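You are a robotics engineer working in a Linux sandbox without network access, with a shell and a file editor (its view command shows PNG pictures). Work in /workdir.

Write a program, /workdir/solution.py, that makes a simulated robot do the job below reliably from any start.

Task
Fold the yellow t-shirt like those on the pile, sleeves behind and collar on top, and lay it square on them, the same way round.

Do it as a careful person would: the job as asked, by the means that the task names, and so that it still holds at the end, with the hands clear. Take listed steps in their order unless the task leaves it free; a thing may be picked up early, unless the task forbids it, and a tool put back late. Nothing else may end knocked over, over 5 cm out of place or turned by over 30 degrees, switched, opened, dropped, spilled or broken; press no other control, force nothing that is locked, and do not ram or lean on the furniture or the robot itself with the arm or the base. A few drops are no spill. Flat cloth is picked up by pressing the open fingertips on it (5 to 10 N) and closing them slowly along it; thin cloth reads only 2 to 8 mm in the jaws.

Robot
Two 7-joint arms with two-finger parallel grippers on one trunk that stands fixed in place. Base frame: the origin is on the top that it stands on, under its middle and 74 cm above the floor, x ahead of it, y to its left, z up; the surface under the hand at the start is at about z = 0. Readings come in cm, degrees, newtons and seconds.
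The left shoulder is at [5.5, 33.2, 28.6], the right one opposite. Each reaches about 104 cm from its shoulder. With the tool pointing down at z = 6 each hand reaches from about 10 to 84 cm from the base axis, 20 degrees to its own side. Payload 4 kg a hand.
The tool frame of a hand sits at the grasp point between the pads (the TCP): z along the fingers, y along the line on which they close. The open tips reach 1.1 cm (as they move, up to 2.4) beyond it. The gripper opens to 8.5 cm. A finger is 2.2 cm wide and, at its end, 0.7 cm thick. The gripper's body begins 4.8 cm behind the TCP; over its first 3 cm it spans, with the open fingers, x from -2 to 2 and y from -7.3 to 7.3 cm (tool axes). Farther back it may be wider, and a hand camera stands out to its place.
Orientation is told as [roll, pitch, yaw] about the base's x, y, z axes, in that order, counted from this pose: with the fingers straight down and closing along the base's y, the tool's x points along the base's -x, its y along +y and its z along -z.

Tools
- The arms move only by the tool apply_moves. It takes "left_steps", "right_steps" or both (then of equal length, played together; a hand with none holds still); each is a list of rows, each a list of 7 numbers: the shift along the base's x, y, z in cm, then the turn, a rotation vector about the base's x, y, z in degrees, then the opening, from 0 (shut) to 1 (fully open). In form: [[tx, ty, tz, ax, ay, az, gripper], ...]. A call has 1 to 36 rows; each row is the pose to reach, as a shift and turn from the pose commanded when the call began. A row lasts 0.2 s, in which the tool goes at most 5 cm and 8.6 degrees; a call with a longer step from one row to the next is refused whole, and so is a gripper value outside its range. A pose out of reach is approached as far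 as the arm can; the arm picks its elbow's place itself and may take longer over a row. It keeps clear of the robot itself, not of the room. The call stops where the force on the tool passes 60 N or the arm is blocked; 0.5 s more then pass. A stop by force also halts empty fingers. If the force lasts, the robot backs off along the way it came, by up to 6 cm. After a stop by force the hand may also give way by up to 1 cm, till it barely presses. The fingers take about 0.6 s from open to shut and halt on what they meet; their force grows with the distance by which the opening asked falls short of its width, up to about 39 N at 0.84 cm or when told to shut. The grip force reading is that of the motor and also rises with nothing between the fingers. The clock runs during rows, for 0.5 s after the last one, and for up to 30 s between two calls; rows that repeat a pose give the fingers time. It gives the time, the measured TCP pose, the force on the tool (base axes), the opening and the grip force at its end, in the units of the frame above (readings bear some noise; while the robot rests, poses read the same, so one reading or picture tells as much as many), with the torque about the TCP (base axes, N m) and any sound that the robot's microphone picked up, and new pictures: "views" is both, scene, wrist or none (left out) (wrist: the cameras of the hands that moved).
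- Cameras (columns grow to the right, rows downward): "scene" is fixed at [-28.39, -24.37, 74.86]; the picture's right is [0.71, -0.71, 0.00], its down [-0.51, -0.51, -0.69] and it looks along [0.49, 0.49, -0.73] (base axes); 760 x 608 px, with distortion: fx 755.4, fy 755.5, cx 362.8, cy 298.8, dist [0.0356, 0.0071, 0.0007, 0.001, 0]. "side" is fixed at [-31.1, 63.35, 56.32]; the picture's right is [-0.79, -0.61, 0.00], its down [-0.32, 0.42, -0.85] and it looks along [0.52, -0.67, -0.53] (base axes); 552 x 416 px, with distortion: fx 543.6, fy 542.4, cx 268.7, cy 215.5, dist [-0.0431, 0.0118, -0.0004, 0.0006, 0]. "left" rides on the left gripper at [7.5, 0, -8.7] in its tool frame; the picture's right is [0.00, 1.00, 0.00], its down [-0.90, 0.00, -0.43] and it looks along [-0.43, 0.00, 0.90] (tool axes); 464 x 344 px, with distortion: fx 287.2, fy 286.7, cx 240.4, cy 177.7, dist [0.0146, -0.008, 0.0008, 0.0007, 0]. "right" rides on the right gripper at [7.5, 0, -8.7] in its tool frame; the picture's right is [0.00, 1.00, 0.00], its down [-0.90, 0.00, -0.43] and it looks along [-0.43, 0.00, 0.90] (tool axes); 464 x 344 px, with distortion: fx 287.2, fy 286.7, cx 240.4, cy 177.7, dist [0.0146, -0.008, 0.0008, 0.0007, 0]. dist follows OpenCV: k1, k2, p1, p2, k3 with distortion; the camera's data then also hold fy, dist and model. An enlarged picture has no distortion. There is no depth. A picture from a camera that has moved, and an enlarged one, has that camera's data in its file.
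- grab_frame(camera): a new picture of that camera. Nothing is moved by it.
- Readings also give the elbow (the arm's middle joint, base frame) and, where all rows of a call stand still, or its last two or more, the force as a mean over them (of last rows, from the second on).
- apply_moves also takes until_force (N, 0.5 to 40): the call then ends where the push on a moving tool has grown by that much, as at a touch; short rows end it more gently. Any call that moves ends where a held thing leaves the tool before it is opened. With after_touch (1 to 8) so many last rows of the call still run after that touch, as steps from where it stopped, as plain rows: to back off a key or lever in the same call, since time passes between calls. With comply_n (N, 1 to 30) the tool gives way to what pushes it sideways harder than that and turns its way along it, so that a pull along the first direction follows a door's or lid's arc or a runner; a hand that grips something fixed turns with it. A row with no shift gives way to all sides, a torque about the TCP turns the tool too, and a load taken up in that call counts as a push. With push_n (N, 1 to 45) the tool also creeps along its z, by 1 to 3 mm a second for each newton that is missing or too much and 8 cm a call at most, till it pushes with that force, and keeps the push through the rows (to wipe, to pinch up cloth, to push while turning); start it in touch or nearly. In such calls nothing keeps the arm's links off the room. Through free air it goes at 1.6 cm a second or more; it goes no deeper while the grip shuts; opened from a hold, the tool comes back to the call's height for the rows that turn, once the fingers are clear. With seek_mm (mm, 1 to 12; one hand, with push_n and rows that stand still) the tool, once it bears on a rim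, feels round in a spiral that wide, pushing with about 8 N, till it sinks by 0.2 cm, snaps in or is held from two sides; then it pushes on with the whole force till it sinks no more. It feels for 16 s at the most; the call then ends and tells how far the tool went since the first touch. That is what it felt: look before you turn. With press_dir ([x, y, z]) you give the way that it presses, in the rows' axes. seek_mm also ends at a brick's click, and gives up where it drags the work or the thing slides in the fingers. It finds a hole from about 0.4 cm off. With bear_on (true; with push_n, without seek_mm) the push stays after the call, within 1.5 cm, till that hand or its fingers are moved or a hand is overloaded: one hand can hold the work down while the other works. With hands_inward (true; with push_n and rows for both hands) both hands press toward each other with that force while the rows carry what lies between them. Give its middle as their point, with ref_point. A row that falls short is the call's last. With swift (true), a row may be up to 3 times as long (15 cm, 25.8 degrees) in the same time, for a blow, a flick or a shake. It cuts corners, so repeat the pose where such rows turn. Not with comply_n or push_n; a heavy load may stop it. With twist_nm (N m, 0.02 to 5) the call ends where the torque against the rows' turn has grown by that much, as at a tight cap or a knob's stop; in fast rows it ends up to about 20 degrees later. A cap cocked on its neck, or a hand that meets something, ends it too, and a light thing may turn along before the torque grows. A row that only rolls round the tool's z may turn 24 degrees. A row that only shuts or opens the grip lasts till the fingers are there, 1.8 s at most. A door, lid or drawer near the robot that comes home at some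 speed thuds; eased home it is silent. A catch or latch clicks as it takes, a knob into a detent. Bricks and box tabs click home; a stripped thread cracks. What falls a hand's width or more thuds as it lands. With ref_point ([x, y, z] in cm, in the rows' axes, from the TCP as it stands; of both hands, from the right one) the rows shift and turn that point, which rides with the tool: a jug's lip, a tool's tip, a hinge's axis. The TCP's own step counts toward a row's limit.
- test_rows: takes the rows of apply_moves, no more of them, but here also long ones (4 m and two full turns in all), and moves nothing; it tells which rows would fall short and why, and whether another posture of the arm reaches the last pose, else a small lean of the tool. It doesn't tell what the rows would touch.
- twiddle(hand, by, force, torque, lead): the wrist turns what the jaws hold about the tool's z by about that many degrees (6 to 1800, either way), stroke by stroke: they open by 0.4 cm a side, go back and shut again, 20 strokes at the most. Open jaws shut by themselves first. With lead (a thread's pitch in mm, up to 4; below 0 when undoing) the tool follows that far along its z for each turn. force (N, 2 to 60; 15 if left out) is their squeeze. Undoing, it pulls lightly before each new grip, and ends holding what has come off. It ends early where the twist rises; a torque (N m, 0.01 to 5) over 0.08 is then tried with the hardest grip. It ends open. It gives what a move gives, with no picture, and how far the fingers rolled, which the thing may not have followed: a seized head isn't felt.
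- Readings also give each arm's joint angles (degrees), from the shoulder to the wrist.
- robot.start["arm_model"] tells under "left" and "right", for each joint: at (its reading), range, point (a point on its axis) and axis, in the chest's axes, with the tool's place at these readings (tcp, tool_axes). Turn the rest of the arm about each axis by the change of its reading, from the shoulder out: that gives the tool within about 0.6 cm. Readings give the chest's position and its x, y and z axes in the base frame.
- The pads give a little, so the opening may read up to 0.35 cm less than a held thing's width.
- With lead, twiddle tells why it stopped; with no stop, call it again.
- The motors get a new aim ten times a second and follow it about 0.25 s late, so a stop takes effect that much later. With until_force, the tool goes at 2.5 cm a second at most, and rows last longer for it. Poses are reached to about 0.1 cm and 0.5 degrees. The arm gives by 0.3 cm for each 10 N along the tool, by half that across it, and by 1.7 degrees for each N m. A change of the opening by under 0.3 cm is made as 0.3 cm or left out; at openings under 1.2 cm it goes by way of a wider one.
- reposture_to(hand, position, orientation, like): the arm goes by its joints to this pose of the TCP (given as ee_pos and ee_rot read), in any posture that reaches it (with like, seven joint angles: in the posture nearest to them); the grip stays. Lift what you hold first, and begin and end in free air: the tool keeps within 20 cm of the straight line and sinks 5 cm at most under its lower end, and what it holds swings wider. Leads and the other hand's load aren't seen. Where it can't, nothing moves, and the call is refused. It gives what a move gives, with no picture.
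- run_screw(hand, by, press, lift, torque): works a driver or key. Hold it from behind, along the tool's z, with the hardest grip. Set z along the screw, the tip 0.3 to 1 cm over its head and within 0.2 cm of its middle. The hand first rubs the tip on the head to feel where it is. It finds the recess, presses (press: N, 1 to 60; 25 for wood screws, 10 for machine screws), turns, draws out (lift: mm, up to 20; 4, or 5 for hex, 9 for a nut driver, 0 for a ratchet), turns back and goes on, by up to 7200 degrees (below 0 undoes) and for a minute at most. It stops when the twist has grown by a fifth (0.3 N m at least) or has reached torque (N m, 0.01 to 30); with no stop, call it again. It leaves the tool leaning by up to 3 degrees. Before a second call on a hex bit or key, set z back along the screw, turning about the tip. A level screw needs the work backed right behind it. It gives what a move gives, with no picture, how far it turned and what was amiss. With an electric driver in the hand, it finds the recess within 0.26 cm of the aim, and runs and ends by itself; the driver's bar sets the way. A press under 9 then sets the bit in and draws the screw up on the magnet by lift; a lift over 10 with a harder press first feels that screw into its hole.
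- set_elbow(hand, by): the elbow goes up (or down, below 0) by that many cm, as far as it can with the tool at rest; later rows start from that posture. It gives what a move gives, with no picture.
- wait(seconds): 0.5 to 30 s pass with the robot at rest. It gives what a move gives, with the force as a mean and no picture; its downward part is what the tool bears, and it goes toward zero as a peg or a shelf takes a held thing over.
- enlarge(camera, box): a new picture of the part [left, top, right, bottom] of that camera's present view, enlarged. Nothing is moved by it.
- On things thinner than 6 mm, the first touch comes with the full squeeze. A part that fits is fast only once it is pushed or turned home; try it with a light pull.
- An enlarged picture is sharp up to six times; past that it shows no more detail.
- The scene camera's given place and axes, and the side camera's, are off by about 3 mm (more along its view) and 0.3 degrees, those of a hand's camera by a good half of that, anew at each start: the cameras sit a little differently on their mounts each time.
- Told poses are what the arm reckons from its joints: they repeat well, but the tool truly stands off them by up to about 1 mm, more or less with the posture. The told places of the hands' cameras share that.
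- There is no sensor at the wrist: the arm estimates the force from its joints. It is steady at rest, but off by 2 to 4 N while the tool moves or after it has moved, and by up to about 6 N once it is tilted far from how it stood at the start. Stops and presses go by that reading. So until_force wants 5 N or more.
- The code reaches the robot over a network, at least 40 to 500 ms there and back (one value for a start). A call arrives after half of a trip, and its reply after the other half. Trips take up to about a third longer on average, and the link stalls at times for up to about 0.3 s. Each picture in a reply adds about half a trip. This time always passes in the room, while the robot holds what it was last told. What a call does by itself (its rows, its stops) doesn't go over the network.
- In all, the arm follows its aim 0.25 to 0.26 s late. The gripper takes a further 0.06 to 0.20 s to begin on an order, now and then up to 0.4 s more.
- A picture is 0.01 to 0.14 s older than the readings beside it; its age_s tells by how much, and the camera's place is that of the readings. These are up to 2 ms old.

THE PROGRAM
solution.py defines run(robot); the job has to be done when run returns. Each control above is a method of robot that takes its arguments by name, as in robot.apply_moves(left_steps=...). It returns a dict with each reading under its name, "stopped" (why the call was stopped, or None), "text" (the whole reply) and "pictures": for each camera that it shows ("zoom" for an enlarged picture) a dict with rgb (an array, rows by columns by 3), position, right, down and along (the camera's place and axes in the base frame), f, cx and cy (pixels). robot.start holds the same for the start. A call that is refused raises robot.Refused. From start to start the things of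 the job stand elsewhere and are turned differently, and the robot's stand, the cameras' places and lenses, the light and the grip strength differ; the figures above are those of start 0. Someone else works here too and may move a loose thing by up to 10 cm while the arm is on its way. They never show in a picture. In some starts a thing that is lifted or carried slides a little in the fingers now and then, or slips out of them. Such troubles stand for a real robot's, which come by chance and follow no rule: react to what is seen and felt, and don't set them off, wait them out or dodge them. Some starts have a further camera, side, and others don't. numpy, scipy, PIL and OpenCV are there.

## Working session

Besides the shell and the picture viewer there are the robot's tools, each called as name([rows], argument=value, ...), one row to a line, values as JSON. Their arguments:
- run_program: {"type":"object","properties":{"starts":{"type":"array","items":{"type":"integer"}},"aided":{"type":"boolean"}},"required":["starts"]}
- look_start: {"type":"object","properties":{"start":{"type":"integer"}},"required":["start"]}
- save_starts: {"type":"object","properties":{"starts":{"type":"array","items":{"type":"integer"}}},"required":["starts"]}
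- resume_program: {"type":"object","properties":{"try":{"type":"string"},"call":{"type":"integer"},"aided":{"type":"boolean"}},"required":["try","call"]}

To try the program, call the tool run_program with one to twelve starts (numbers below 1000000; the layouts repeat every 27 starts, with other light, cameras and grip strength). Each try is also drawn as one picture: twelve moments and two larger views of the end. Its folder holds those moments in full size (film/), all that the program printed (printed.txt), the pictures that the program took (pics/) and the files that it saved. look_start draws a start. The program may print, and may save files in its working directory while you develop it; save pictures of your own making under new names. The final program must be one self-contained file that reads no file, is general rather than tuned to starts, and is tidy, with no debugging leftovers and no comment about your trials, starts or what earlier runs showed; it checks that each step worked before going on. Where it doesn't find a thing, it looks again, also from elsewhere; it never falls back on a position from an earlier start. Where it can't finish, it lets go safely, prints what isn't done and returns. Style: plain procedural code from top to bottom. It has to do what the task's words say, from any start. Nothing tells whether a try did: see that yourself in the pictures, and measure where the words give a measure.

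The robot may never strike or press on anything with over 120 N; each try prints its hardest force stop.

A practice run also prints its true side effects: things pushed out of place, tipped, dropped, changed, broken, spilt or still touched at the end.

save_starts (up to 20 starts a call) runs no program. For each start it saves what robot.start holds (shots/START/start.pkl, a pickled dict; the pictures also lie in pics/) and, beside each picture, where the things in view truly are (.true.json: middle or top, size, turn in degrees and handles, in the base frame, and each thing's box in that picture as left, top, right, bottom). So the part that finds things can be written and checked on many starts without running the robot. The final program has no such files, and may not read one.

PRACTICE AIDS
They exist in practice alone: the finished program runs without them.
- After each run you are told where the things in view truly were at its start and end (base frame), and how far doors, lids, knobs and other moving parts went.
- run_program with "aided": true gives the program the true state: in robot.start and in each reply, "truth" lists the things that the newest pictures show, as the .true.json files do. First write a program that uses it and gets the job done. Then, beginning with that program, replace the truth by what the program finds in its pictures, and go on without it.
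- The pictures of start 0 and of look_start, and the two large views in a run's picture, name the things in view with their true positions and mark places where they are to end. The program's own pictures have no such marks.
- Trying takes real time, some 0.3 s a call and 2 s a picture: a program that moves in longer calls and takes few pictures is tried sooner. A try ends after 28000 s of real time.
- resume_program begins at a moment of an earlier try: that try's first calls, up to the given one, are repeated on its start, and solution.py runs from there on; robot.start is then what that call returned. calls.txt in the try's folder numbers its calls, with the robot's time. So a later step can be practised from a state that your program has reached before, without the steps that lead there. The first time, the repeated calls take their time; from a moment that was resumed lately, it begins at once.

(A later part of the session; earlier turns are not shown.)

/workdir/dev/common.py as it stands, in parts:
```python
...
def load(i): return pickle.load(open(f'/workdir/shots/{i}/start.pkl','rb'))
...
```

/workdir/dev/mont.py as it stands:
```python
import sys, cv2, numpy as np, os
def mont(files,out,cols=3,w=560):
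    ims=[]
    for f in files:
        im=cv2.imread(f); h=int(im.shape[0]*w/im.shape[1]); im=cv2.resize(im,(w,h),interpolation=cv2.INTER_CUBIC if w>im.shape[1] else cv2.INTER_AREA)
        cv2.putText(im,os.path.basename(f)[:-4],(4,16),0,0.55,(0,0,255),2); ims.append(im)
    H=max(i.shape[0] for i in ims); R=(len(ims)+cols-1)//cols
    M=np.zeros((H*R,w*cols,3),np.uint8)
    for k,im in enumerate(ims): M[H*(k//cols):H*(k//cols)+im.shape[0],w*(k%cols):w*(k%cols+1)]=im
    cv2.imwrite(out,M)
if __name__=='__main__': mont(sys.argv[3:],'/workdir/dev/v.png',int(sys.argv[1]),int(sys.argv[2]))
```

View /workdir/dev/v.png

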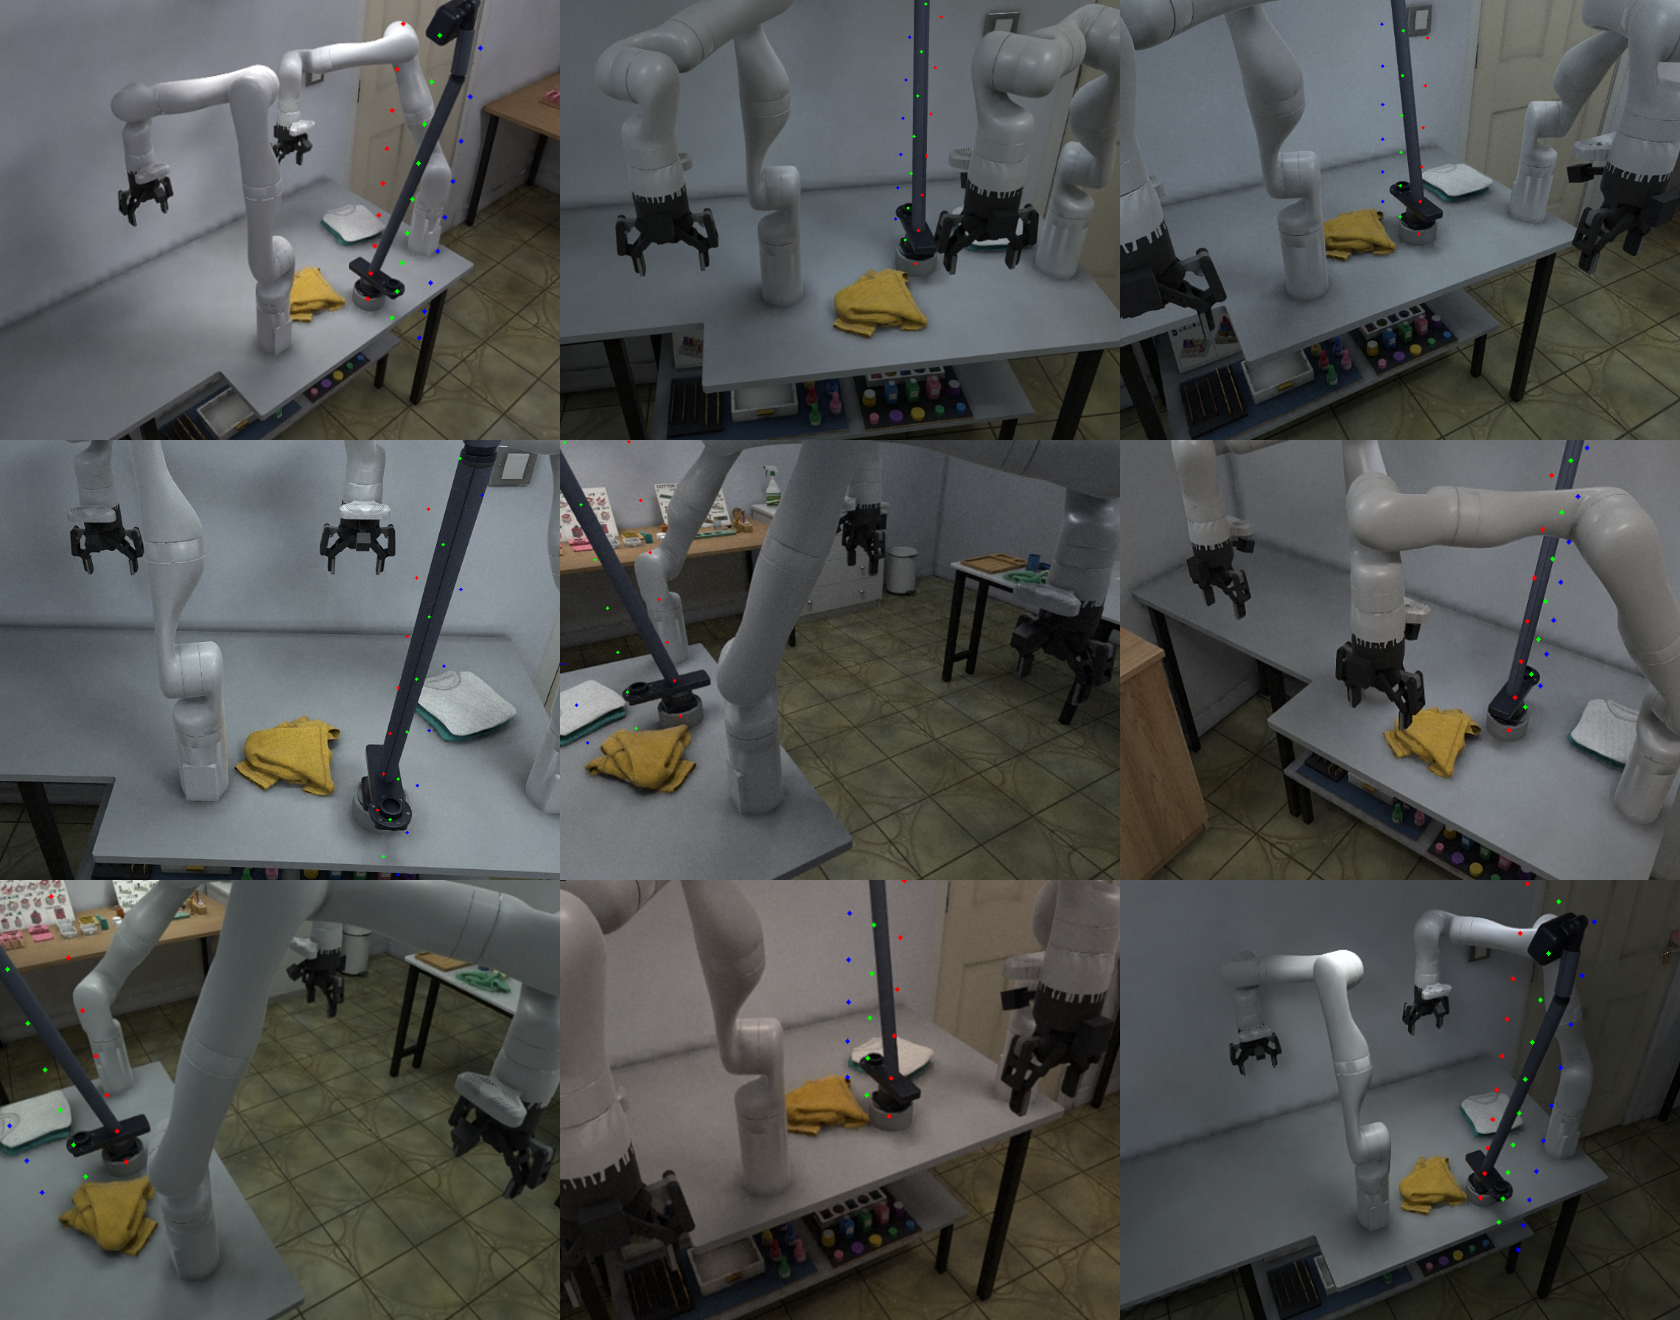

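```bash
cd /workdir; cat > dev/t2.py <<'EOF'
import sys; sys.path.insert(0,'/workdir/dev')
from common import *
from scipy.spatial.transform import Rotation as Rot
np.set_printoptions(precision=2,suppress=True)
def fk(m,q):
    R=np.eye(3); t=np.zeros(3); P=[];A=[]
    for a,p,ax,qq in zip(m['at'],m['point'],m['axis'],q):
        p=np.array(p);ax=np.array(ax);ax=ax/np.linalg.norm(ax)
        P.append(R@p+t);A.append(R@ax)
        r=Rot.from_rotvec(ax*np.radians(qq-a)).as_matrix()
        t=R@(p-r@p)+t; R=R@r
    return np.array(P),np.array(A),R@np.array(m['tcp'])+t,R@np.array(m['tool_axes']).T
for i in (0,5,22):
  for h in ('left','right'):
    m=load(i)['arm_model'][h]
    P,A,t,R=fk(m,np.zeros(7))
    print(i,h); print(np.hstack([P,A])); print(t); print(R)
for i in range(27):
    s=load(i); print(i,s['left_joint angles'],s['right_joint angles'])
EOF
python3 dev/t2.py | awk 'NR<=24 || NR>72'
```

```text
0 left
[[  6.    33.   -12.83   0.     0.    -1.  ]
 [  5.99  33.54   0.     0.     1.     0.  ]
 [  6.01  34.17  21.04   0.    -0.     1.  ]
 [  6.    33.54  42.08  -0.     1.    -0.  ]
 [  6.01  32.89  62.92   0.     0.     1.  ]
 [  6.    32.88  73.51  -0.     1.    -0.  ]
 [  6.01  32.86  90.25  -0.     0.     1.  ]]
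[  6.01  32.86 104.46]
[[-1.  0. -0.]
 [-0. -1.  0.]
 [-0.  0.  1.]]
0 right
[[  6.   -33.   -12.83   0.     0.     1.  ]
 [  6.   -33.54   0.    -0.     1.     0.  ]
 [  6.   -34.17  21.04  -0.    -0.    -1.  ]
 [  6.   -33.53  42.08  -0.     1.    -0.  ]
 [  6.   -32.89  62.93  -0.    -0.    -1.  ]
 [  6.   -32.88  73.52  -0.     1.    -0.  ]
 [  6.   -32.87  90.26  -0.    -0.    -1.  ]]
[  6.   -32.87 104.47]
[[-1.  0.  0.]
 [-0. -1.  0.]
 [ 0.  0.  1.]]
0 [-70.0, -33.8, -33.2, 115.7, -17.8, 93.4, -139.7] [53.3, 28.3, 1.4, 72.1, -0.7, 79.6, 128.0]
1 [-64.4, -31.2, -35.6, 123.8, -17.7, 82.8, -144.9] [50.0, 22.6, 2.3, 68.8, -0.9, 88.6, 132.3]
2 [42.6, 32.8, 0.5, 51.1, -0.3, 96.0, 137.7] [-27.3, 21.3, 19.7, 76.9, -7.1, 83.0, -133.4]
3 [-66.8, -32.2, -36.2, 122.1, -18.5, 85.1, -143.3] [47.8, 24.6, -1.0, 81.2, 0.4, 74.3, 131.1]
4 [41.6, 32.8, -1.6, 51.2, 0.9, 96.1, 137.1] [-31.6, 20.8, 12.7, 91.0, -4.8, 68.7, -134.8]
5 [-11.8, 16.3, 28.2, 92.8, -8.0, 72.9, -138.6] [49.3, 24.6, -0.5, 73.5, 0.2, 81.9, 130.2]
6 [26.8, 35.0, -33.1, 52.8, 18.3, 96.5, 127.2] [-26.2, 23.3, 16.6, 87.5, -7.0, 70.2, -136.1]
7 [-11.3, 6.1, 21.8, 95.9, -2.3, 78.5, -146.6] [47.2, 22.0, 0.6, 81.8, -0.2, 76.1, 133.4]
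8 [58.0, -18.3, 30.5, 121.7, 9.5, 74.4, 148.6] [52.6, 25.8, 3.1, 73.4, -1.3, 80.8, 130.4]
9 [36.2, 30.9, -8.9, 54.8, 4.6, 94.5, 136.5] [18.6, 12.5, 52.2, 92.3, -10.0, 80.1, -145.3]
10 [-15.4, 15.8, 26.4, 82.4, -7.0, 83.5, -138.3] [50.6, 25.6, 0.2, 72.8, -0.2, 81.6, 129.6]
11 [39.3, 34.9, -10.1, 48.0, 5.8, 97.4, 133.1] [-6.4, 8.0, 26.7, 97.6, -3.7, 75.2, -146.2]
12 [39.0, 30.2, -2.4, 55.6, 1.2, 94.1, 138.9] [27.5, 18.2, 63.4, 97.0, -16.7, 75.4, -140.9]
13 [47.8, 37.4, 3.7, 47.7, -2.2, 95.1, 135.1] [-19.3, 28.4, 28.3, 73.0, -13.1, 81.8, -133.5]
14 [-61.0, -27.3, -40.9, 128.3, -18.2, 73.8, -151.2] [46.4, 22.8, -0.2, 85.6, 0.1, 71.5, 133.4]
15 [36.0, 30.6, -8.5, 55.4, 4.2, 94.3, 136.9] [-19.5, 4.0, 16.8, 93.7, -1.2, 82.4, -143.6]
16 [57.7, -17.4, 30.9, 122.9, 9.3, 72.4, 149.2] [49.3, 22.9, 1.3, 68.6, -0.5, 88.6, 131.8]
17 [31.7, -10.9, 12.7, 125.4, 2.6, 65.3, 159.6] [50.2, 24.4, 0.9, 73.1, -0.3, 82.3, 130.6]
18 [33.2, 43.4, -9.0, 45.3, 6.2, 91.6, 140.6] [-20.3, 23.1, 25.8, 77.0, -9.9, 82.2, -134.3]
19 [1.6, 23.2, 40.1, 83.3, -15.0, 78.9, -141.0] [48.3, 21.4, 1.4, 71.0, -0.6, 87.5, 133.0]
20 [33.7, 42.8, -6.1, 48.0, 4.1, 89.5, 141.7] [25.7, 12.9, 61.8, 90.7, -11.4, 83.2, -143.2]
21 [60.2, -20.6, 29.0, 112.9, 9.9, 85.4, 146.4] [51.0, 24.9, 1.1, 66.9, -0.5, 88.1, 130.0]
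22 [38.8, 35.4, -12.1, 47.4, 7.0, 97.8, 132.2] [-4.5, 5.6, 30.6, 95.3, -2.9, 79.8, -144.7]
23 [49.8, 36.7, 9.5, 49.6, -5.7, 94.1, 137.5] [-25.1, 23.6, 17.4, 81.0, -7.1, 76.4, -137.3]
24 [66.6, -20.9, 34.8, 120.6, 12.0, 77.0, 143.8] [50.5, 29.4, -1.5, 81.1, 0.7, 69.6, 127.8]
25 [-25.3, 23.1, 18.2, 80.4, -7.2, 77.7, -136.4] [52.2, 26.8, 0.9, 67.6, -0.6, 85.6, 128.4]
26 [33.4, 31.4, -14.9, 54.7, 7.7, 94.8, 134.5] [-24.8, 22.2, 20.7, 77.1, -7.7, 82.1, -135.0]
```

```bash
cd /workdir; cat > dev/kin.py <<'EOF'
import numpy as np
from scipy.spatial.transform import Rotation as Rot
R0=np.diag([-1.,1,-1])
SIGN={'left':np.array([-1,1,1,1,1,1,1.]),'right':np.array([1,1,-1,1,-1,1,-1.])}
BASE={'left':np.array([6,33,28.58]),'right':np.array([6,-33,28.58])}
LO=np.array([-175,-126,-175,2,-175,-117,-175.]); HI=np.array([175,126,175,145,175,117,175.])
def rz(a): c,s=np.cos(a),np.sin(a); return np.array([[c,-s,0],[s,c,0],[0,0,1]])
def ry(a): c,s=np.cos(a),np.sin(a); return np.array([[c,0,s],[0,1,0],[-s,0,c]])
def fk(h,q):
    a=np.radians(np.array(q)*SIGN[h]); m=1 if h=='left' else -1
    off=[[0,0,0],[0,0,0],[0,1.17*m,21.04],[0,-0.63*m,21.04],[0,-0.65*m,20.84],[0,0,10.59],[0,0,16.74]]
    p=BASE[h].copy(); R=np.eye(3); P=[];A=[]
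    for i in range(7):
        p=p+R@np.array(off[i]); P.append(p); A.append(R[:,2] if i%2==0 else R[:,1])
        R=R@(rz(a[i]) if i%2==0 else ry(a[i]))
    p=p+R@np.array([0,0,14.21])
    return p,R@np.diag([-1.,-1,1]),np.array(P),np.array(A)*SIGN[h][:,None]
def jac(h,q):
    p,R,P,A=fk(h,q)
    return p,R,np.vstack([np.cross(A,p-P).T,A.T])
def ik(h,q,p1,R1,it=30):
    q=np.array(q,float)
    for _ in range(it):
        p,R,J=jac(h,q)
        e=np.r_[p1-p,30*Rot.from_matrix(R1@R.T).as_rotvec()]
        if np.linalg.norm(e)<0.01: break
        J=J*np.array([1,1,1,30,30,30])[:,None]
        dq=np.degrees(J.T@np.linalg.solve(J@J.T+4*np.eye(6),e))
        dq*=min(1,15/np.abs(dq).max())
        q=np.clip(q+dq,LO,HI)
    return q,np.linalg.norm(e)
def toolR(yaw=0,lean=0,toward=0):
    """fingers lean by `lean` so that they point toward heading `toward`"""
    t=np.radians(toward)
    return Rot.from_rotvec(np.radians(lean)*np.array([np.sin(t),-np.cos(t),0])).as_matrix()@rz(np.radians(yaw))@R0
EOF
python3 - <<'EOF'
import sys; sys.path.insert(0,'/workdir/dev')
from common import *; from kin import *
np.set_printoptions(precision=1,suppress=True,linewidth=150)
s=load(5)
for h in ('left','right'):
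    print(fk(h,s[h+'_joint angles'])[0],s[h+'_ee_pos'],fk(h,s[h+'_joint angles'])[2][3],s[h+'_elbow'])
print(toolR(0,30,0)[:,2])
def path(h,W):
    q=np.array(s[h+'_joint angles']); p,R,_,_=fk(h,q)
    for w in W:
        p1=np.array(w[0],float); R1=toolR(*w[1]); rv=Rot.from_matrix(R1@R.T).as_rotvec()
        for k in range(1,21): q,e=ik(h,q,p+(p1-p)*k/20,Rot.from_rotvec(rv*k/20).as_matrix()@R)
        p,R=p1,R1; print(h,w,q,round(e,2))
path('right',[((19.5,6,9),(90,)),((19.5,6,2.5),(90,)),((30,12,25),(90,20,60)),((38,18,52),(90,50,60)),((38,18,45),(90,50,60)),((38,-2,5),(90,0,60))])
path('left',[((40,45,25),(-90,)),((36,28,2.5),(-90,)),((36,36,45),(-90,30,0)),((50,36,45),(-90,30,0)),((30,36,10),(-90,0,0))])
EOF
```

```text
[40.7 55.4 28.6] [40.65, 55.44, 28.61] [17.7 36.1 68.9] [17.69, 36.12, 68.91]
[37.4  4.1 31.5] [37.39, 4.11, 31.47] [ 17.8 -20.1  66.8] [17.8, -20.1, 66.78]
[ 0.5  0.  -0.9]
right ((19.5, 6, 9), (90,)) [ 49.9  35.2 -30.1 109.7  25.7  41.9 175. ] 0.01
right ((19.5, 6, 2.5), (90,)) [ 54.1  42.2 -24.2 112.3  31.3  32.  170.2] 0.01
right ((30, 12, 25), (90, 20, 60)) [ 22.1  28.7 -59.2  99.   38.7  50.6 175. ] 0.01
right ((38, 18, 52), (90, 50, 60)) [  2.6  30.2 -93.6  78.7  57.5  58.6 175. ] 0.02
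right ((38, 18, 45), (90, 50, 60)) [  0.6  31.  -89.9  90.7  62.8  48.3 166.6] 0.01
right ((38, -2, 5), (90, 0, 60)) [  7.   59.1 -64.6 104.4  62.3  61.  173.1] 0.0
left ((40, 45, 25), (-90,)) [-11.1  10.7  10.1 105.8  -2.1  63.7 -68. ] 0.0
left ((36, 28, 2.5), (-90,)) [ 11.5  32.8   2.9 133.3  -6.5  14.1 -92.7] 0.0
left ((36, 36, 45), (-90, 30, 0)) [ 11.8 -24.   11.4 105.    5.   68.6 -90.7] 0.0
left ((50, 36, 45), (-90, 30, 0)) [ 13.5  -4.4  17.9  92.   -1.1  62.4 -85.1] 0.0
left ((30, 36, 10), (-90, 0, 0)) [  7.6  14.7  18.  140.3 -10.2  26.1 -71. ] 0.01
```

```bash
cd /workdir; cat > dev/base1.py <<'EOF'
import time, json, os, sys
sys.path.insert(0,'/workdir/dev')
import numpy as np, cv2
from scipy.spatial.transform import Rotation as Rot
from kin import *
S={}
def init(robot):
    S['robot']=robot; S['r']=robot.start; S['t0']=time.time(); S['n']=int(os.getcwd().split('start')[-1].split('_')[0])
    for h in ('left','right'): S[h+'g']=1.0 if robot.start[h+'_opening']>8 else (0 if robot.start[h+'_opening']<1 else robot.start[h+'_opening']/8.5)
    for t in robot.start.get('truth',[]) or []:
        if 'yellow' in t['name']: S['Y']=t
def pose(h):
    r=S['r']; return np.array(r[h+'_ee_pos']),Rot.from_euler('xyz',r[h+'_ee_rot'],degrees=True).as_matrix()@R0
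def log(tag,hands=('left','right')):
    r=S['r']
    print(f"[{time.time()-S['t0']:.0f}s real, t={r['t']}] {tag} {str(r['stopped'])[:80] if r['stopped'] else ''}")
    for h in hands:
        print('    ',h,r[h+'_ee_pos'],r[h+'_ee_rot'],'F',r[h+'_contact_force'],'open',r[h+'_opening'],r[h+'_finger_force'],r[h+'_joint angles'])
    for t in r.get('truth',[]) or []:
        if 'yellow' in t['name']:
            if t!=S.get('Y'): print('     own',t['own_corners'],'neck',t['neck'],'open',t['lies_open'],'top',t['top_z'],'c',t['centre'])
            S['Y']=t
def go(tag='',speed=4.0,views=None,hold=0,kw={},**goals):
    """goals: hand=[(p,R,g[,n]),...] legs of equal count"""
    a={h+'_steps':[] for h in goals}; st={h:pose(h) for h in goals}; cur={h:(*st[h],S[h+'g']) for h in goals}
    goals={h:(v if isinstance(v,list) else [v]) for h,v in goals.items()}
    for leg in range(len(next(iter(goals.values())))):
        N=1; plan={}
        for h in goals:
            w=goals[h][leg]; p0,Q0,g0=cur[h]
            p=p0 if w[0] is None else np.array(w[0],float); R=Q0 if w[1] is None else w[1]; g=g0 if w[2] is None else w[2]
            rv=Rot.from_matrix(R@Q0.T).as_rotvec(degrees=True)
            N=max(N,int(np.ceil(np.linalg.norm(p-p0)/speed)),int(np.ceil(np.linalg.norm(rv)/8)),w[3] if len(w)>3 else 1)
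            plan[h]=(p0,p,Q0,rv,g0,g); cur[h]=(p,R,g)
        for h,(p0,p,Q0,rv,g0,g) in plan.items():
            for k in range(1,N+1):
                f=k/N; R=Rot.from_rotvec(rv*f,degrees=True).as_matrix()@Q0
                a[h+'_steps'].append([*map(float,p0+(p-p0)*f-st[h][0]),*map(float,Rot.from_matrix(R@st[h][1].T).as_rotvec(degrees=True)),float(g0+(g-g0)*f)])
    for h in goals:
        a[h+'_steps']+= [a[h+'_steps'][-1]]*hold; S[h+'g']=cur[h][2]
    if views: a['views']=views
    S['r']=S['robot'].apply_moves(**a,**kw); log(tag,list(goals)); return S['r']
def side():
    S['robot'].grab_frame(camera='side')
EOF
cat > solution.py <<'EOF'
import sys; sys.path.insert(0,'/workdir/dev')
from base1 import *
def run(robot):
    init(robot); n=S['n']
    if n==5:
        go('above',right=[((16,15,12),toolR(0),0.6)],left=[((40,45,25),toolR(-90),0.5)])
        go('down',right=[((16,15,2),None,None)],speed=1,kw=dict(until_force=5))
        z=pose('right')[0][2]
        go('slide',right=[((40,10,z),None,None)],speed=2.5)
        go('up',right=[((40,10,10),None,None),((38,0,24),toolR(0),0.5)],views='both')
        c=np.array(S['Y']['own_corners']); m=np.array(S['Y']['centre'])
        a=c[2].copy(); b=c[3].copy()
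        go('above',right=[((a[0],a[1]-0.5,7),toolR(80),0.5)],left=[((b[0]-0.5,b[1]-1,7),toolR(-90),0.5)],views='wrist')
        go('down',right=[((a[0],a[1]-0.5,2.35),None,None,3)],left=[((b[0]-0.5,b[1]-1,2.2),None,None,3)])
        pr,pl=pose('right')[0],pose('left')[0]
        go('close',right=[((pr[0],pr[1],2.5),None,0,6)],left=[((pl[0],pl[1],2.4),None,0,6)],hold=1,views='wrist')
        go('lift',right=[((38,-3,25),toolR(60,10,30),0),((38,-8,45),toolR(45,30,30),0)],left=[((38,25,25),toolR(-90,10,0),0),((38,30,45),toolR(-90,30,0),0)],views='both'); side()
    if n==32:
        go('above',right=[((19.5,6,9),toolR(-90),0.5)],left=[((30,52,25),toolR(0,60,-60),1)])
        go('down',right=[((19.5,6,2.35),None,None,4)])
        go('close',right=[((19.5,6,2.5),None,0,6)],hold=1,views='wrist')
        go('lift',right=[((25,10,25),toolR(-90,20,60),0),((38,18,55),toolR(-90,50,60),0)],views='both'); side(); robot.grab_frame(camera='left')
        go('lay',right=[((40,28,45),toolR(-90,50,60),0),((40,12,20),toolR(-90,20,60),0),((40,-8,5),toolR(-90,0,60),0)],speed=3)
        go('off',right=[(None,None,0.6,2),((40,-8,12),None,None),((38,8,35),toolR(0,0,0),1)],views='both'); side()
    if n==59:
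        rng=np.random.default_rng(0)
        for k in range(24):
            goals={}
            for h,s in (('left',1),('right',-1)):
                goals[h]=[((rng.uniform(28,45),s*rng.uniform(14,50),rng.uniform(16,40)),toolR(-s*rng.uniform(30,150),rng.uniform(0,25),rng.uniform(0,360)),1)]
            for h in goals: print('GOAL',h,list(goals[h][0][0]),goals[h][0][1].tolist())
            go('walk',**goals)
EOF
```

```text
(no output)
```

run_program(starts=[5,32,59], aided=true)

```text
start 5: the program ran to its end; ended at 34 s after 9 calls; force stops 0; side effects: tee is still touched; picture: runs/005_start5/film.png
truly, at the start (base frame, cm): yellow t-shirt middle [13.5, 16.2, 2.3], its own corners (two of the hem, then the upper outer ends) [[4.6, 14.3, 0.2], [11.5, 8.3, 1.5], [18.9, 7.3, 1.1], [10.0, 26.3, 0.1]], the middle of its top edge [24.2, 12.7, 1.4], 24% lying open; folded white t-shirt middle [29.8, -20.4, 3.0], turned -63.0 degrees; folded teal t-shirt middle [29.9, -19.5, 1.0], turned -66.0 degrees
truly, at the end (base frame, cm): yellow t-shirt middle [38.8, 11.0, 31.0], its own corners (two of the hem, then the upper outer ends) [[38.3, 23.8, 12.6], [36.2, -4.5, 16.1], [39.4, -7.0, 43.9], [38.7, 31.6, 41.1]], the middle of its top edge [46.5, 10.8, 31.9], 29% lying open; folded white t-shirt middle [29.8, -20.4, 3.0], turned -63.0 degrees
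n row 10 (right hand): the force on the tool changed by as much as was 
     right [16.03, 15.11, 3.87] [0.3, -0.1, 0.2] F [-0.4, 0.5, 5.4] open 5.08 0.1 [76.0, 43.7, -3.2, 96.8, 3.6, 39.3, 99.1]
     own [[4.6, 14.3, 0.2], [11.2, 8.4, 1.0], [18.8, 7.1, 0.7], [10.0, 26.3, 0.1]] neck [23.9, 12.4, 1.6] open 0.24 top 4.8 c [13.5, 16.1, 1.5]
[46s real, t=10.2] slide 
     right [39.95, 9.94, 3.91] [0.3, 0.1, 0.3] F [-4.8, 3.2, 3.6] open 5.08 0.1 [48.1, 49.1, -5.7, 84.1, 5.5, 46.9, 124.7]
     own [[27.0, 9.6, 0.2], [34.4, 3.7, 0.3], [42.5, 2.0, 0.5], [34.0, 21.5, 0.1]] neck [47.5, 7.1, 1.5] open 0.24 top 4.8 c [37.2, 11.1, 1.5]
[57s real, t=12.4] up 
     right [38.04, -0.08, 23.87] [-0.3, -0.1, -0.1] F [-1.3, 2.4, 0.5] open 4.28 0.0 [40.4, 24.3, -7.9, 88.7, 3.8, 67.3, 130.8]
     own [[27.0, 9.6, 0.2], [34.5, 3.7, 0.4], [42.6, 2.0, 0.6], [34.0, 21.5, 0.1]] neck [47.7, 7.2, 1.4] open 0.24 top 5.2 c [37.2, 11.2, 1.8]
[61s real, t=15.5] above 
     right [42.63, 1.5, 6.9] [-0.2, 0.0, 79.9] F [-1.1, 2.1, 0.6] open 4.28 0.0 [12.1, 56.9, -57.7, 91.8, 53.3, 62.3, 175.2]
     left [33.47, 20.51, 6.99] [-0.1, 0.0, -90.1] F [-0.7, 0.8, -0.4] open 4.24 0.1 [25.1, 24.8, 1.3, 131.7, -1.5, 23.6, -112.5]
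[68s real, t=16.8] down 
     right [42.56, 1.5, 2.38] [-0.2, 0.0, 79.9] F [-0.7, -0.5, 1.8] open 4.28 0.5 [13.5, 60.5, -54.2, 93.3, 57.0, 57.6, 172.6]
     left [33.71, 20.5, 2.61] [0.4, -0.3, -90.0] F [-0.5, 0.4, 10.6] open 4.33 2.6 [24.6, 32.5, 0.9, 133.6, -2.5, 13.5, -111.4]
     own [[27.0, 9.7, 0.2], [34.7, 3.8, 1.0], [42.5, 2.0, 0.3], [34.2, 21.4, 0.1]] neck [47.7, 7.2, 1.4] open 0.24 top 4.4 c [37.1, 11.3, 1.7]
[168s real, t=29.4] close 
     right [42.59, 1.51, 2.58] [0.0, 0.0, 79.9] F [0.3, 1.7, 1.8] open 0.15 34.3 [13.4, 60.4, -54.4, 93.1, 56.7, 57.9, 172.9]
     left [34.08, 20.37, 2.85] [1.2, -0.5, -89.9] F [1.9, -0.6, 19.9] open 0.36 32.6 [24.8, 32.0, 1.1, 133.7, -2.7, 12.9, -111.4]
     own [[27.0, 9.7, 0.2], [34.8, 3.9, 0.9], [42.8, 2.4, 0.7], [34.4, 21.4, 0.1]] neck [47.8, 7.7, 1.6] open 0.23 top 4.5 c [37.1, 11.5, 1.7]
[207s real, t=33.3] lift 
     right [38.03, -8.04, 45.0] [-8.6, -29.0, 47.3] F [-3.1, 0.3, 0.0] open 0.15 34.1 [-49.2, 21.8, -120.1, 94.2, 38.7, 73.9, 153.0]
     left [37.41, 30.19, 44.13] [28.7, 0.5, -89.9] F [-1.1, -0.2, -0.1] open 0.2 25.9 [20.1, -20.3, 5.4, 104.4, 10.0, 68.3, -105.9]
     own [[37.7, 23.8, 12.6], [42.1, -3.2, 16.1], [39.4, -7.0, 43.9], [38.8, 31.6, 41.1]] neck [47.0, 10.8, 32.3] open 0.28 top 46.4 c [39.0, 11.1, 31.0]

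start 32: the program ran to its end; ended at 21 s after 9 calls; force stops 0; side effects: none; picture: runs/005_start32/film.png
truly, at the start (base frame, cm): yellow t-shirt middle [13.5, 16.2, 2.3], its own corners (two of the hem, then the upper outer ends) [[4.6, 14.3, 0.2], [11.5, 8.3, 1.5], [18.9, 7.3, 1.1], [10.0, 26.3, 0.1]], the middle of its top edge [24.2, 12.8, 1.4], 24% lying open; folded white t-shirt middle [29.8, -20.3, 3.0], turned -63.0 degrees; folded teal t-shirt middle [29.9, -19.5, 1.0], turned -66.0 degrees
truly, at the end (base frame, cm): yellow t-shirt middle [37.5, 17.1, 1.4], its own corners (two of the hem, then the upper outer ends) [[33.1, 27.7, 0.1], [42.2, 16.2, 0.2], [39.1, -5.8, 1.9], [41.9, 32.4, 1.3]], the middle of its top edge [35.8, 16.4, 1.5], 38% lying open; folded white t-shirt middle [29.8, -20.3, 3.0], turned -63.0 degrees; folded teal t-shirt middle [29.9, -19.5, 1.0], turned -66.0 degrees
[3s real, t=3.2] above 
     right [19.48, 5.94, 8.98] [0.1, 0.1, -90.1] F [-1.2, 0.5, 1.4] open 4.24 0.1 [67.3, 31.3, -4.7, 110.6, 4.0, 38.2, 15.3]
     left [29.99, 52.02, 25.04] [-56.4, -26.0, 14.1] F [-1.6, -0.2, 0.9] open 8.53 0.0 [-47.7, 37.8, 42.9, 107.2, -45.2, 107.7, -69.3]
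[7s real, t=4.6] down 
     right [19.55, 6.1, 2.4] [0.0, -0.1, -90.1] F [-1.1, 0.5, 1.4] open 4.24 0.0 [68.7, 39.5, -2.8, 112.7, 3.8, 28.0, 15.7]
     own [[4.6, 14.3, 0.2], [11.5, 8.3, 1.5], [19.1, 7.8, 0.5], [10.0, 26.3, 0.1]] neck [24.2, 12.8, 1.4] open 0.24 top 6.0 c [13.5, 16.2, 2.3]
[20s real, t=6.9] close 
     right [19.46, 5.99, 2.53] [0.0, 0.0, -90.1] F [-1.4, 0.7, 0.4] open 0.13 36.8 [68.8, 39.2, -2.8, 112.9, 3.8, 27.9, 15.6]
     own [[4.6, 14.3, 0.2], [11.5, 8.3, 1.5], [19.6, 8.3, 0.6], [10.0, 26.3, 0.1]] neck [24.2, 12.8, 1.4] open 0.24 top 6.0 c [13.5, 16.2, 2.3]
[43s real, t=10.5] lift 
     right [38.05, 17.93, 54.92] [30.5, 41.3, -78.1] F [-2.6, -0.4, 1.8] open 0.13 36.6 [53.0, 7.7, -3.8, 73.8, -2.8, 48.9, 34.4]
     own [[30.9, 17.2, 9.9], [45.1, 22.8, 26.1], [38.5, 21.0, 55.2], [39.1, 20.5, 11.8]] neck [36.9, 28.5, 33.4] open 0.12 top 56.1 c [37.7, 20.6, 30.2]
[76s real, t=16.3] lay 
     right [39.95, -8.05, 5.04] [0.0, 0.4, -89.8] F [0.4, -1.2, 2.4] open 0.13 36.8 [36.1, 36.4, 0.2, 110.8, -0.7, 32.5, 54.8]
     own [[33.1, 27.7, 0.1], [42.2, 16.2, 0.2], [40.6, -5.9, 3.6], [41.9, 32.4, 1.3]] neck [35.7, 16.3, 1.7] open 0.37 top 4.9 c [37.6, 17.0, 1.6]
[88s real, t=20.8] off 
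     right [38.02, 8.07, 35.02] [0.1, 0.0, 0.1] F [-1.1, 3.2, -1.2] open 8.53 0.0 [40.4, 31.2, -22.8, 58.7, 11.5, 92.0, 120.3]
     own [[33.1, 27.7, 0.1], [42.2, 16.2, 0.2], [39.1, -5.8, 1.9], [41.9, 32.4, 1.3]] neck [35.8, 16.4, 1.5] open 0.38 top 4.6 c [37.5, 17.1, 1.4]

start 59: the program ran to its end; ended at 46 s after 24 calls; force stops 0; side effects: none; picture: runs/005_start59/film.png
truly, at the start (base frame, cm): yellow t-shirt middle [13.5, 16.2, 2.3], its own corners (two of the hem, then the upper outer ends) [[4.6, 14.3, 0.2], [11.5, 8.3, 1.5], [18.9, 7.3, 1.1], [10.0, 26.3, 0.1]], the middle of its top edge [24.2, 12.7, 1.4], 24% lying open; folded white t-shirt middle [29.8, -20.4, 3.0], turned -63.0 degrees; folded teal t-shirt middle [29.9, -19.5, 1.0], turned -66.0 degrees
truly, at the end (base frame, cm): yellow t-shirt middle [13.5, 16.2, 2.3], its own corners (two of the hem, then the upper outer ends) [[4.6, 14.3, 0.2], [11.5, 8.3, 1.5], [18.9, 7.3, 1.1], [10.0, 26.3, 0.1]], the middle of its top edge [24.2, 12.7, 1.4], 24% lying open; folded white t-shirt middle [29.8, -20.4, 3.0], turned -63.0 degrees; folded teal t-shirt middle [29.9, -19.5, 1.0], turned -66.0 degrees
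8, -146.6, 119.7, 46.4, 117.6, 175.3]
GOAL left [44.89845511056973, 42.122858074749615, 27.652843330710105] [[-0.18449691535815785, 0.9294897955503422, 0.3193894303058692], [0.9728443735665361, 0.12649699458009306, 0.19383584596801914], [0.1397666378048012, 0.34647832591662475, -0.9275872231907653]]
GOAL right [40.043118867535725, -42.40956645338525, 35.180713113186755] [[-0.3546503609630139, -0.9335186262449048, 0.05259368709864062], [-0.8738273284334194, 0.35093457219592816, 0.3365571661999993], [-0.3326393265260694, 0.07340231938765049, -0.9401931599181077]]
[54s real, t=43.5] walk 
     left [40.8, 32.7, 34.62] [5.9, 5.0, -100.2] F [1.3, -0.9, 0.7] open 8.53 0.1 [-20.1, 1.2, -24.7, 98.7, 5.1, 73.9, -85.2]
     right [29.62, -24.71, 30.33] [-9.9, -3.0, 112.0] F [0.5, 0.6, -1.7] open 8.53 0.1 [-24.8, 67.4, -147.5, 119.4, 46.4, 117.8, 174.6]
GOAL left [34.15923515823768, 29.028132039357672, 28.99383960712395] [[-0.7138283486913286, 0.6776798872240424, 0.17663255378502632], [0.6885487434014941, 0.7251899865533998, 0.0003337108081259608], [-0.12786601020143964, 0.12185833518758166, -0.9842768053654808]]
GOAL right [40.65447234790578, -44.66753284043325, 19.33436029888474] [[0.38148069977891647, -0.8562168589041559, 0.34837503674128156], [-0.9065664224432488, -0.42016822039905777, -0.03994982184112902], [0.18058183018963278, -0.30058502473508203, -0.9365035213550309]]
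[55s real, t=44.5] walk 
     left [39.95, 32.27, 33.85] [6.9, 4.3, -93.1] F [1.6, 0.4, -1.7] open 8.53 0.1 [-19.9, -0.1, -24.6, 101.4, 4.6, 72.0, -92.6]
     right [29.64, -25.02, 30.11] [-9.9, -2.9, 112.0] F [-0.5, 0.9, -0.5] open 8.53 0.0 [-25.8, 67.5, -147.3, 119.7, 46.4, 117.4, 175.4]
GOAL left [42.344439560268356, 29.267833475984464, 39.51252900423175] [[0.837785269620846, 0.5459794483067516, 0.004720596676455058], [0.5337211470217087, -0.8170909011392012, -0.21795457438961857], [-0.1151415616888974, 0.18511861414288777, -0.9759474983162048]]
GOAL right [43.53524035044377, -31.14129459087511, 36.73086978633004] [[0.4088702842416838, -0.9124827058293516, 0.014156349334114195], [-0.9044343725054774, -0.4072359635130409, -0.1271115095191159], [0.12175202870896146, 0.03916863010050251, -0.991787407623883]]
[56s real, t=45.6] walk 
     left [40.35, 31.81, 34.75] [6.9, 2.5, -100.7] F [0.8, -0.6, -0.3] open 8.53 0.0 [-20.6, 0.0, -23.6, 99.5, 1.6, 73.3, -82.4]
     right [29.74, -24.98, 30.14] [-9.9, -3.0, 112.0] F [-0.4, 0.7, -1.5] open 8.53 0.1 [-25.7, 67.6, -147.3, 119.6, 46.5, 117.5, 175.6]
```

```bash
ls /workdir/runs
```

```text
003_start22
004_start5
005_start32
005_start5
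005_start59
```

View /workdir/runs/005_start5/film.png

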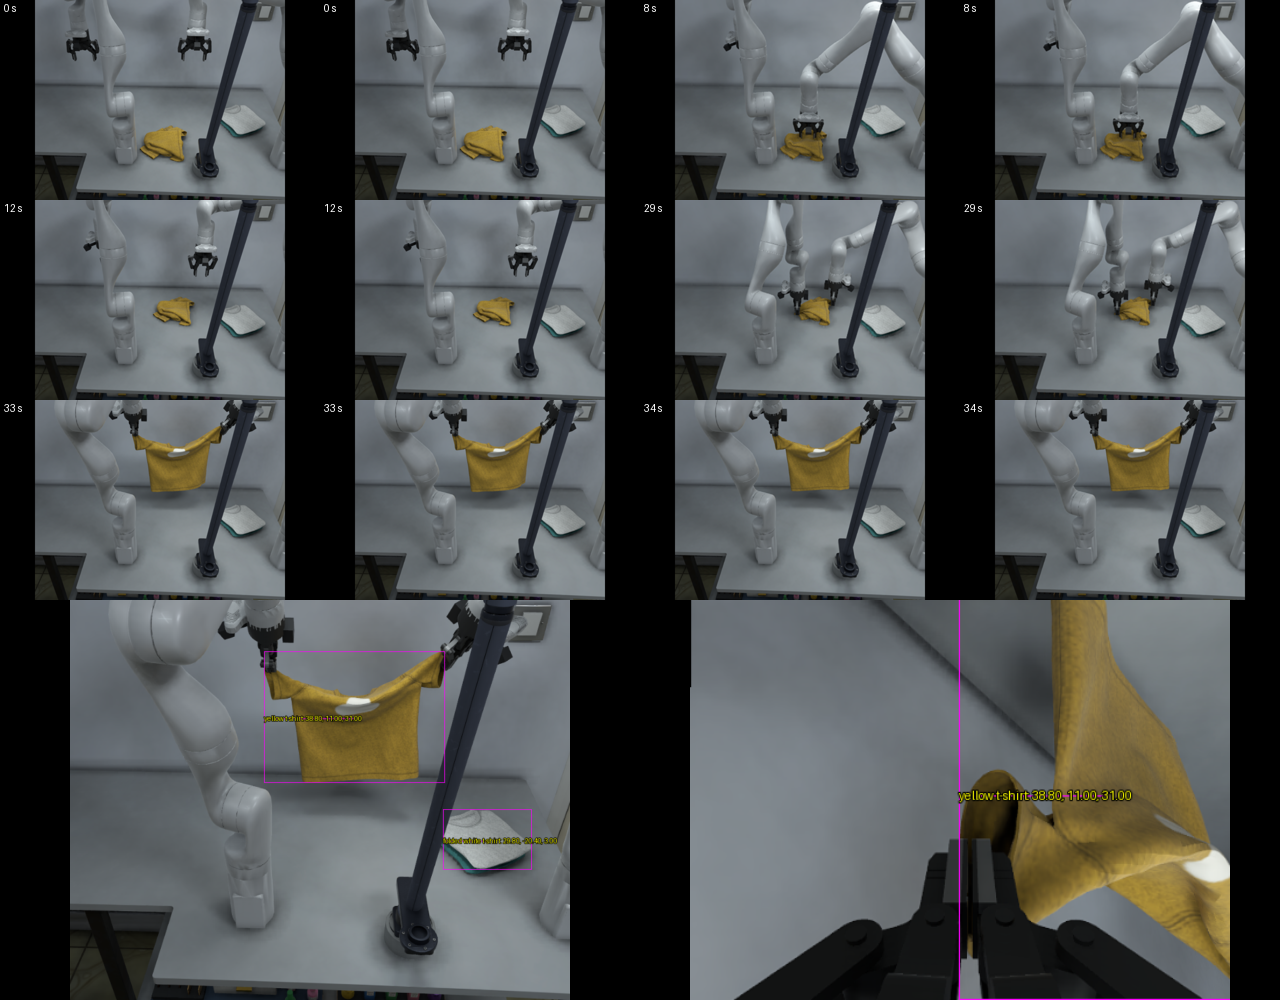

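```bash
cd /workdir/runs; ls 005_start32/pics 005_start5/pics | tr '\n' ' '; ls -la --time-style=full-iso 005*/solution.py 005*/printed.txt 005*/pics/000_left.json; python3 /workdir/dev/mont.py 3 520 005_start5/pics/009_side.png 005_start5/pics/008_{left,right}.png 005_start32/pics/00{4_scene,5_side,6_left,8_scene,8_right,9_side}.png; grep -v GOAL 005_start59/printed.txt | head -40 | cut -c1-170
```

```text
005_start32/pics: 000_left.json 000_left.png 000_right.json 000_right.png 000_scene.json 000_scene.png 000_side.json 000_side.png 003_right.json 003_right.png 005_right.json 005_right.png 005_scene.json 005_scene.png 006_side.json 006_side.png 007_left.json 007_left.png 010_right.json 010_right.png 010_scene.json 010_scene.png 011_side.json 011_side.png  005_start5/pics: 000_left.json 000_left.png 000_right.json 000_right.png 000_scene.json 000_scene.png 000_side.json 000_side.png 005_right.json 005_right.png 005_scene.json 005_scene.png 006_left.json 006_left.png 006_right.json 006_right.png 008_left.json 008_left.png 008_right.json 008_right.png 010_left.json 010_left.png 010_right.json 010_right.png 010_scene.json 010_scene.png 011_side.json 011_side.png -rw-r--r-- 1 agent agent   268 1970-01-01 00:00:00.000000000 +0000 005_start32/pics/000_left.json
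-rw-r--r-- 1 agent agent  1774 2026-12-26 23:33:13.583123569 +0000 005_start32/printed.txt
-rw-r--r-- 1 agent agent  2193 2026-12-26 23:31:44.258243548 +0000 005_start32/solution.py
-rw-r--r-- 1 agent agent   265 1970-01-01 00:00:00.000000000 +0000 005_start5/pics/000_left.json
-rw-r--r-- 1 agent agent  2813 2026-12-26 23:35:11.703127886 +0000 005_start5/printed.txt
-rw-r--r-- 1 agent agent  2193 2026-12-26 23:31:43.338778533 +0000 005_start5/solution.py
-rw-r--r-- 1 agent agent   268 1970-01-01 00:00:00.000000000 +0000 005_start59/pics/000_left.json
-rw-r--r-- 1 agent agent 19720 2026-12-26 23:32:41.368305184 +0000 005_start59/printed.txt
-rw-r--r-- 1 agent agent  2193 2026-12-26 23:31:44.319564584 +0000 005_start59/solution.py
[5s real, t=4.7] walk 
     left [37.78, 31.51, 22.34] [-0.9, -14.7, -22.7] F [0.6, 1.5, -1.6] open 8.53 0.2 [2.7, -1.2, 7.5, 127.0, -11.1, 42.0, -144.9]
     right [37.92, -25.85, 28.0] [-14.5, 7.6, 96.1] F [0.5, 0.8, -0.4] open 8.53 0.1 [-26.3, 63.9, -129.2, 116.8, 61.4, 117.5, 175.5]
[7s real, t=7.1] walk 
     left [42.62, 15.22, 33.5] [-19.9, 8.4, -52.6] F [-0.4, -0.8, -0.4] open 8.53 0.0 [15.7, 26.3, -2.3, 71.0, -10.8, 100.6, -147.1]
     right [32.98, -29.14, 16.57] [-2.4, 16.7, 44.2] F [0.9, 1.1, -0.7] open 8.53 0.1 [-31.5, 61.3, -97.5, 117.2, 51.9, 97.4, 138.7]
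[11s real, t=9.7] walk 
     left [39.75, 23.96, 38.01] [-5.8, -13.7, -117.5] F [1.0, 0.1, -0.2] open 8.53 0.1 [-3.2, 12.5, -11.3, 81.0, -8.5, 96.8, -70.1]
     right [37.24, -28.44, 18.21] [2.7, -2.2, 90.2] F [0.2, 0.8, 0.2] open 8.53 0.1 [-32.0, 84.7, -127.5, 117.2, 62.7, 117.4, 175.3]
[13s real, t=10.9] walk 
     left [39.26, 27.13, 38.02] [-6.8, -9.8, -111.1] F [-0.4, -1.3, -1.9] open 8.53 0.0 [-4.2, 10.2, -9.2, 83.0, -5.8, 96.1, -73.5]
     right [37.21, -28.29, 18.28] [2.6, -2.0, 90.2] F [0.4, 1.0, -0.7] open 8.53 0.1 [-31.8, 84.4, -127.4, 117.1, 62.6, 117.4, 175.1]
[14s real, t=12.0] walk 
     left [37.95, 29.2, 37.6] [-3.8, -7.7, -104.9] F [-0.1, -1.3, 0.9] open 8.53 0.1 [-6.3, 5.2, -7.3, 89.0, -5.9, 91.3, -75.8]
     right [36.82, -27.67, 18.87] [2.1, -2.0, 92.2] F [0.7, 0.2, -1.1] open 8.53 0.1 [-30.8, 83.4, -127.9, 117.4, 61.8, 117.1, 175.4]
[17s real, t=14.3] walk 
     left [34.96, 21.1, 18.23] [-2.3, -6.9, -99.4] F [-0.5, 0.2, -0.4] open 8.53 0.1 [4.0, 12.2, -13.0, 119.7, -5.8, 50.0, -93.5]
     right [31.33, -47.99, 24.69] [-14.4, -5.5, 43.6] F [1.0, 1.0, -1.1] open 8.53 0.1 [-79.0, 68.5, -135.6, 127.2, 59.4, 107.5, 162.7]
[20s real, t=16.2] walk 
     left [35.26, 38.2, 24.37] [8.6, -4.0, -88.2] F [-1.2, 0.2, -2.7] open 8.53 0.0 [-14.5, -2.3, 2.1, 122.3, -7.5, 52.8, -71.4]
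     right [38.56, -38.04, 30.0] [-10.5, 6.0, 68.5] F [-0.3, 0.4, -0.3] open 8.53 0.1 [-49.2, 61.6, -127.4, 109.7, 58.6, 117.3, 175.2]
[22s real, t=17.3] walk 
     left [35.25, 38.4, 25.27] [8.0, -3.2, -94.2] F [0.3, 1.6, -3.5] open 8.53 0.1 [-14.3, -2.3, 2.4, 120.2, -6.9, 55.9, -65.8]
     right [38.53, -38.07, 29.87] [-10.6, 6.0, 68.9] F [-0.4, 0.7, -0.8] open 8.53 0.0 [-49.2, 61.8, -127.5, 110.0, 58.7, 117.3, 175.5]
[23s real, t=18.4] walk 
     left [34.33, 40.63, 27.75] [5.8, -0.1, -100.8] F [0.7, -0.5, -0.5] open 8.53 0.0 [-14.9, -3.4, 3.3, 116.0, -3.0, 62.4, -59.7]
     right [38.53, -38.07, 29.77] [-10.6, 6.0, 68.9] F [-0.4, 1.0, -1.1] open 8.53 0.1 [-49.3, 61.9, -127.5, 110.2, 58.8, 117.2, 175.4]
[25s real, t=21.1] walk 
     left [28.63, 40.26, 30.7] [11.6, -14.0, -35.0] F [1.0, 1.1, -0.9] open 8.53 0.1 [-31.4, -22.4, -2.8, 125.9, -9.3, 60.1, -114.3]
     right [40.86, -32.53, 38.29] [-5.6, -20.2, 39.2] F [0.3, 0.2, -1.7] open 8.53 0.0 [-60.1, 55.1, -135.2, 103.0, 55.3, 100.9, 153.0]
[29s real, t=23.7] walk 
     left [33.94, 29.49, 39.22] [-0.7, 6.8, -97.6] F [-0.6, 0.0, -1.9] open 8.53 0.1 [-12.1, -3.4, -24.2, 94.2, 5.3, 90.1, -94.5]
     right [43.09, -22.08, 18.9] [10.7, 10.1, 65.4] F [0.7, 1.0, -0.2] open 8.53 0.1 [-22.7, 70.4, -100.6, 92.5, 57.1, 107.1, 168.2]
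[30s real, t=25.3] walk 
     left [38.44, 32.19, 29.87] [-9.1, -4.4, -86.8] F [0.3, 0.1, -1.9] open 8.53 0.0 [-18.0, 11.0, -18.2, 97.4, -1.5, 81.0, -92.6]
     right [43.54, -24.53, 23.79] [-0.2, -3.7, 81.5] F [0.3, 0.6, -0.9] open 8.53 0.1 [-27.2, 77.6, -126.1, 103.1, 67.4, 117.2, 175.4]
[33s real, t=27.4] walk 
     left [34.8, 46.83, 16.97] [9.7, -4.1, -129.5] F [-0.3, -0.6, -0.3] open 8.53 0.0 [-74.2, 20.3, -48.4, 119.9, 6.3, 46.4, -27.6]
     right [28.16, -27.2, 17.95] [3.6, 5.9, 108.5] F [1.0, 1.1, -0.4] open 8.53 0.1 [-23.5, 75.0, -125.1, 129.8, 50.3, 110.5, 171.0]
[37s real, t=29.4] walk [ WARN:0@0.007] global loadsave.cpp:275 findDecoder imread_('005_start5/pics/009_side.png'): can't open/read file: check file path/integrity
Traceback (most recent call last):
  File "/workdir/dev/mont.py", line 11, in <module>
    if __name__=='__main__': mont(sys.argv[3:],'/workdir/dev/v.png',int(sys.argv[1]),int(sys.argv[2]))
                             ~~~~^^^^^^^^^^^^^^^^^^^^^^^^^^^^^^^^^^^^^^^^^^^^^^^^^^^^^^^^^^^^^^^^^^^^^
  File "/workdir/dev/mont.py", line 5, in mont
    im=cv2.imread(f); h=int(im.shape[0]*w/im.shape[1]); im=cv2.resize(im,(w,h),interpolation=cv2.INTER_CUBIC if w>im.shape[1] else cv2.INTER_AREA)
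                            ^^^^^^^^
AttributeError: 'NoneType' object has no attribute 'shape'
```

```bash
cd /workdir/runs; python3 /workdir/dev/mont.py 3 540 005_start5/pics/011_side.png 005_start5/pics/010_{left,right}.png 005_start32/pics/0{05_scene,06_side,07_left,10_scene,10_right,11_side}.png
```

```text
(no output)
```

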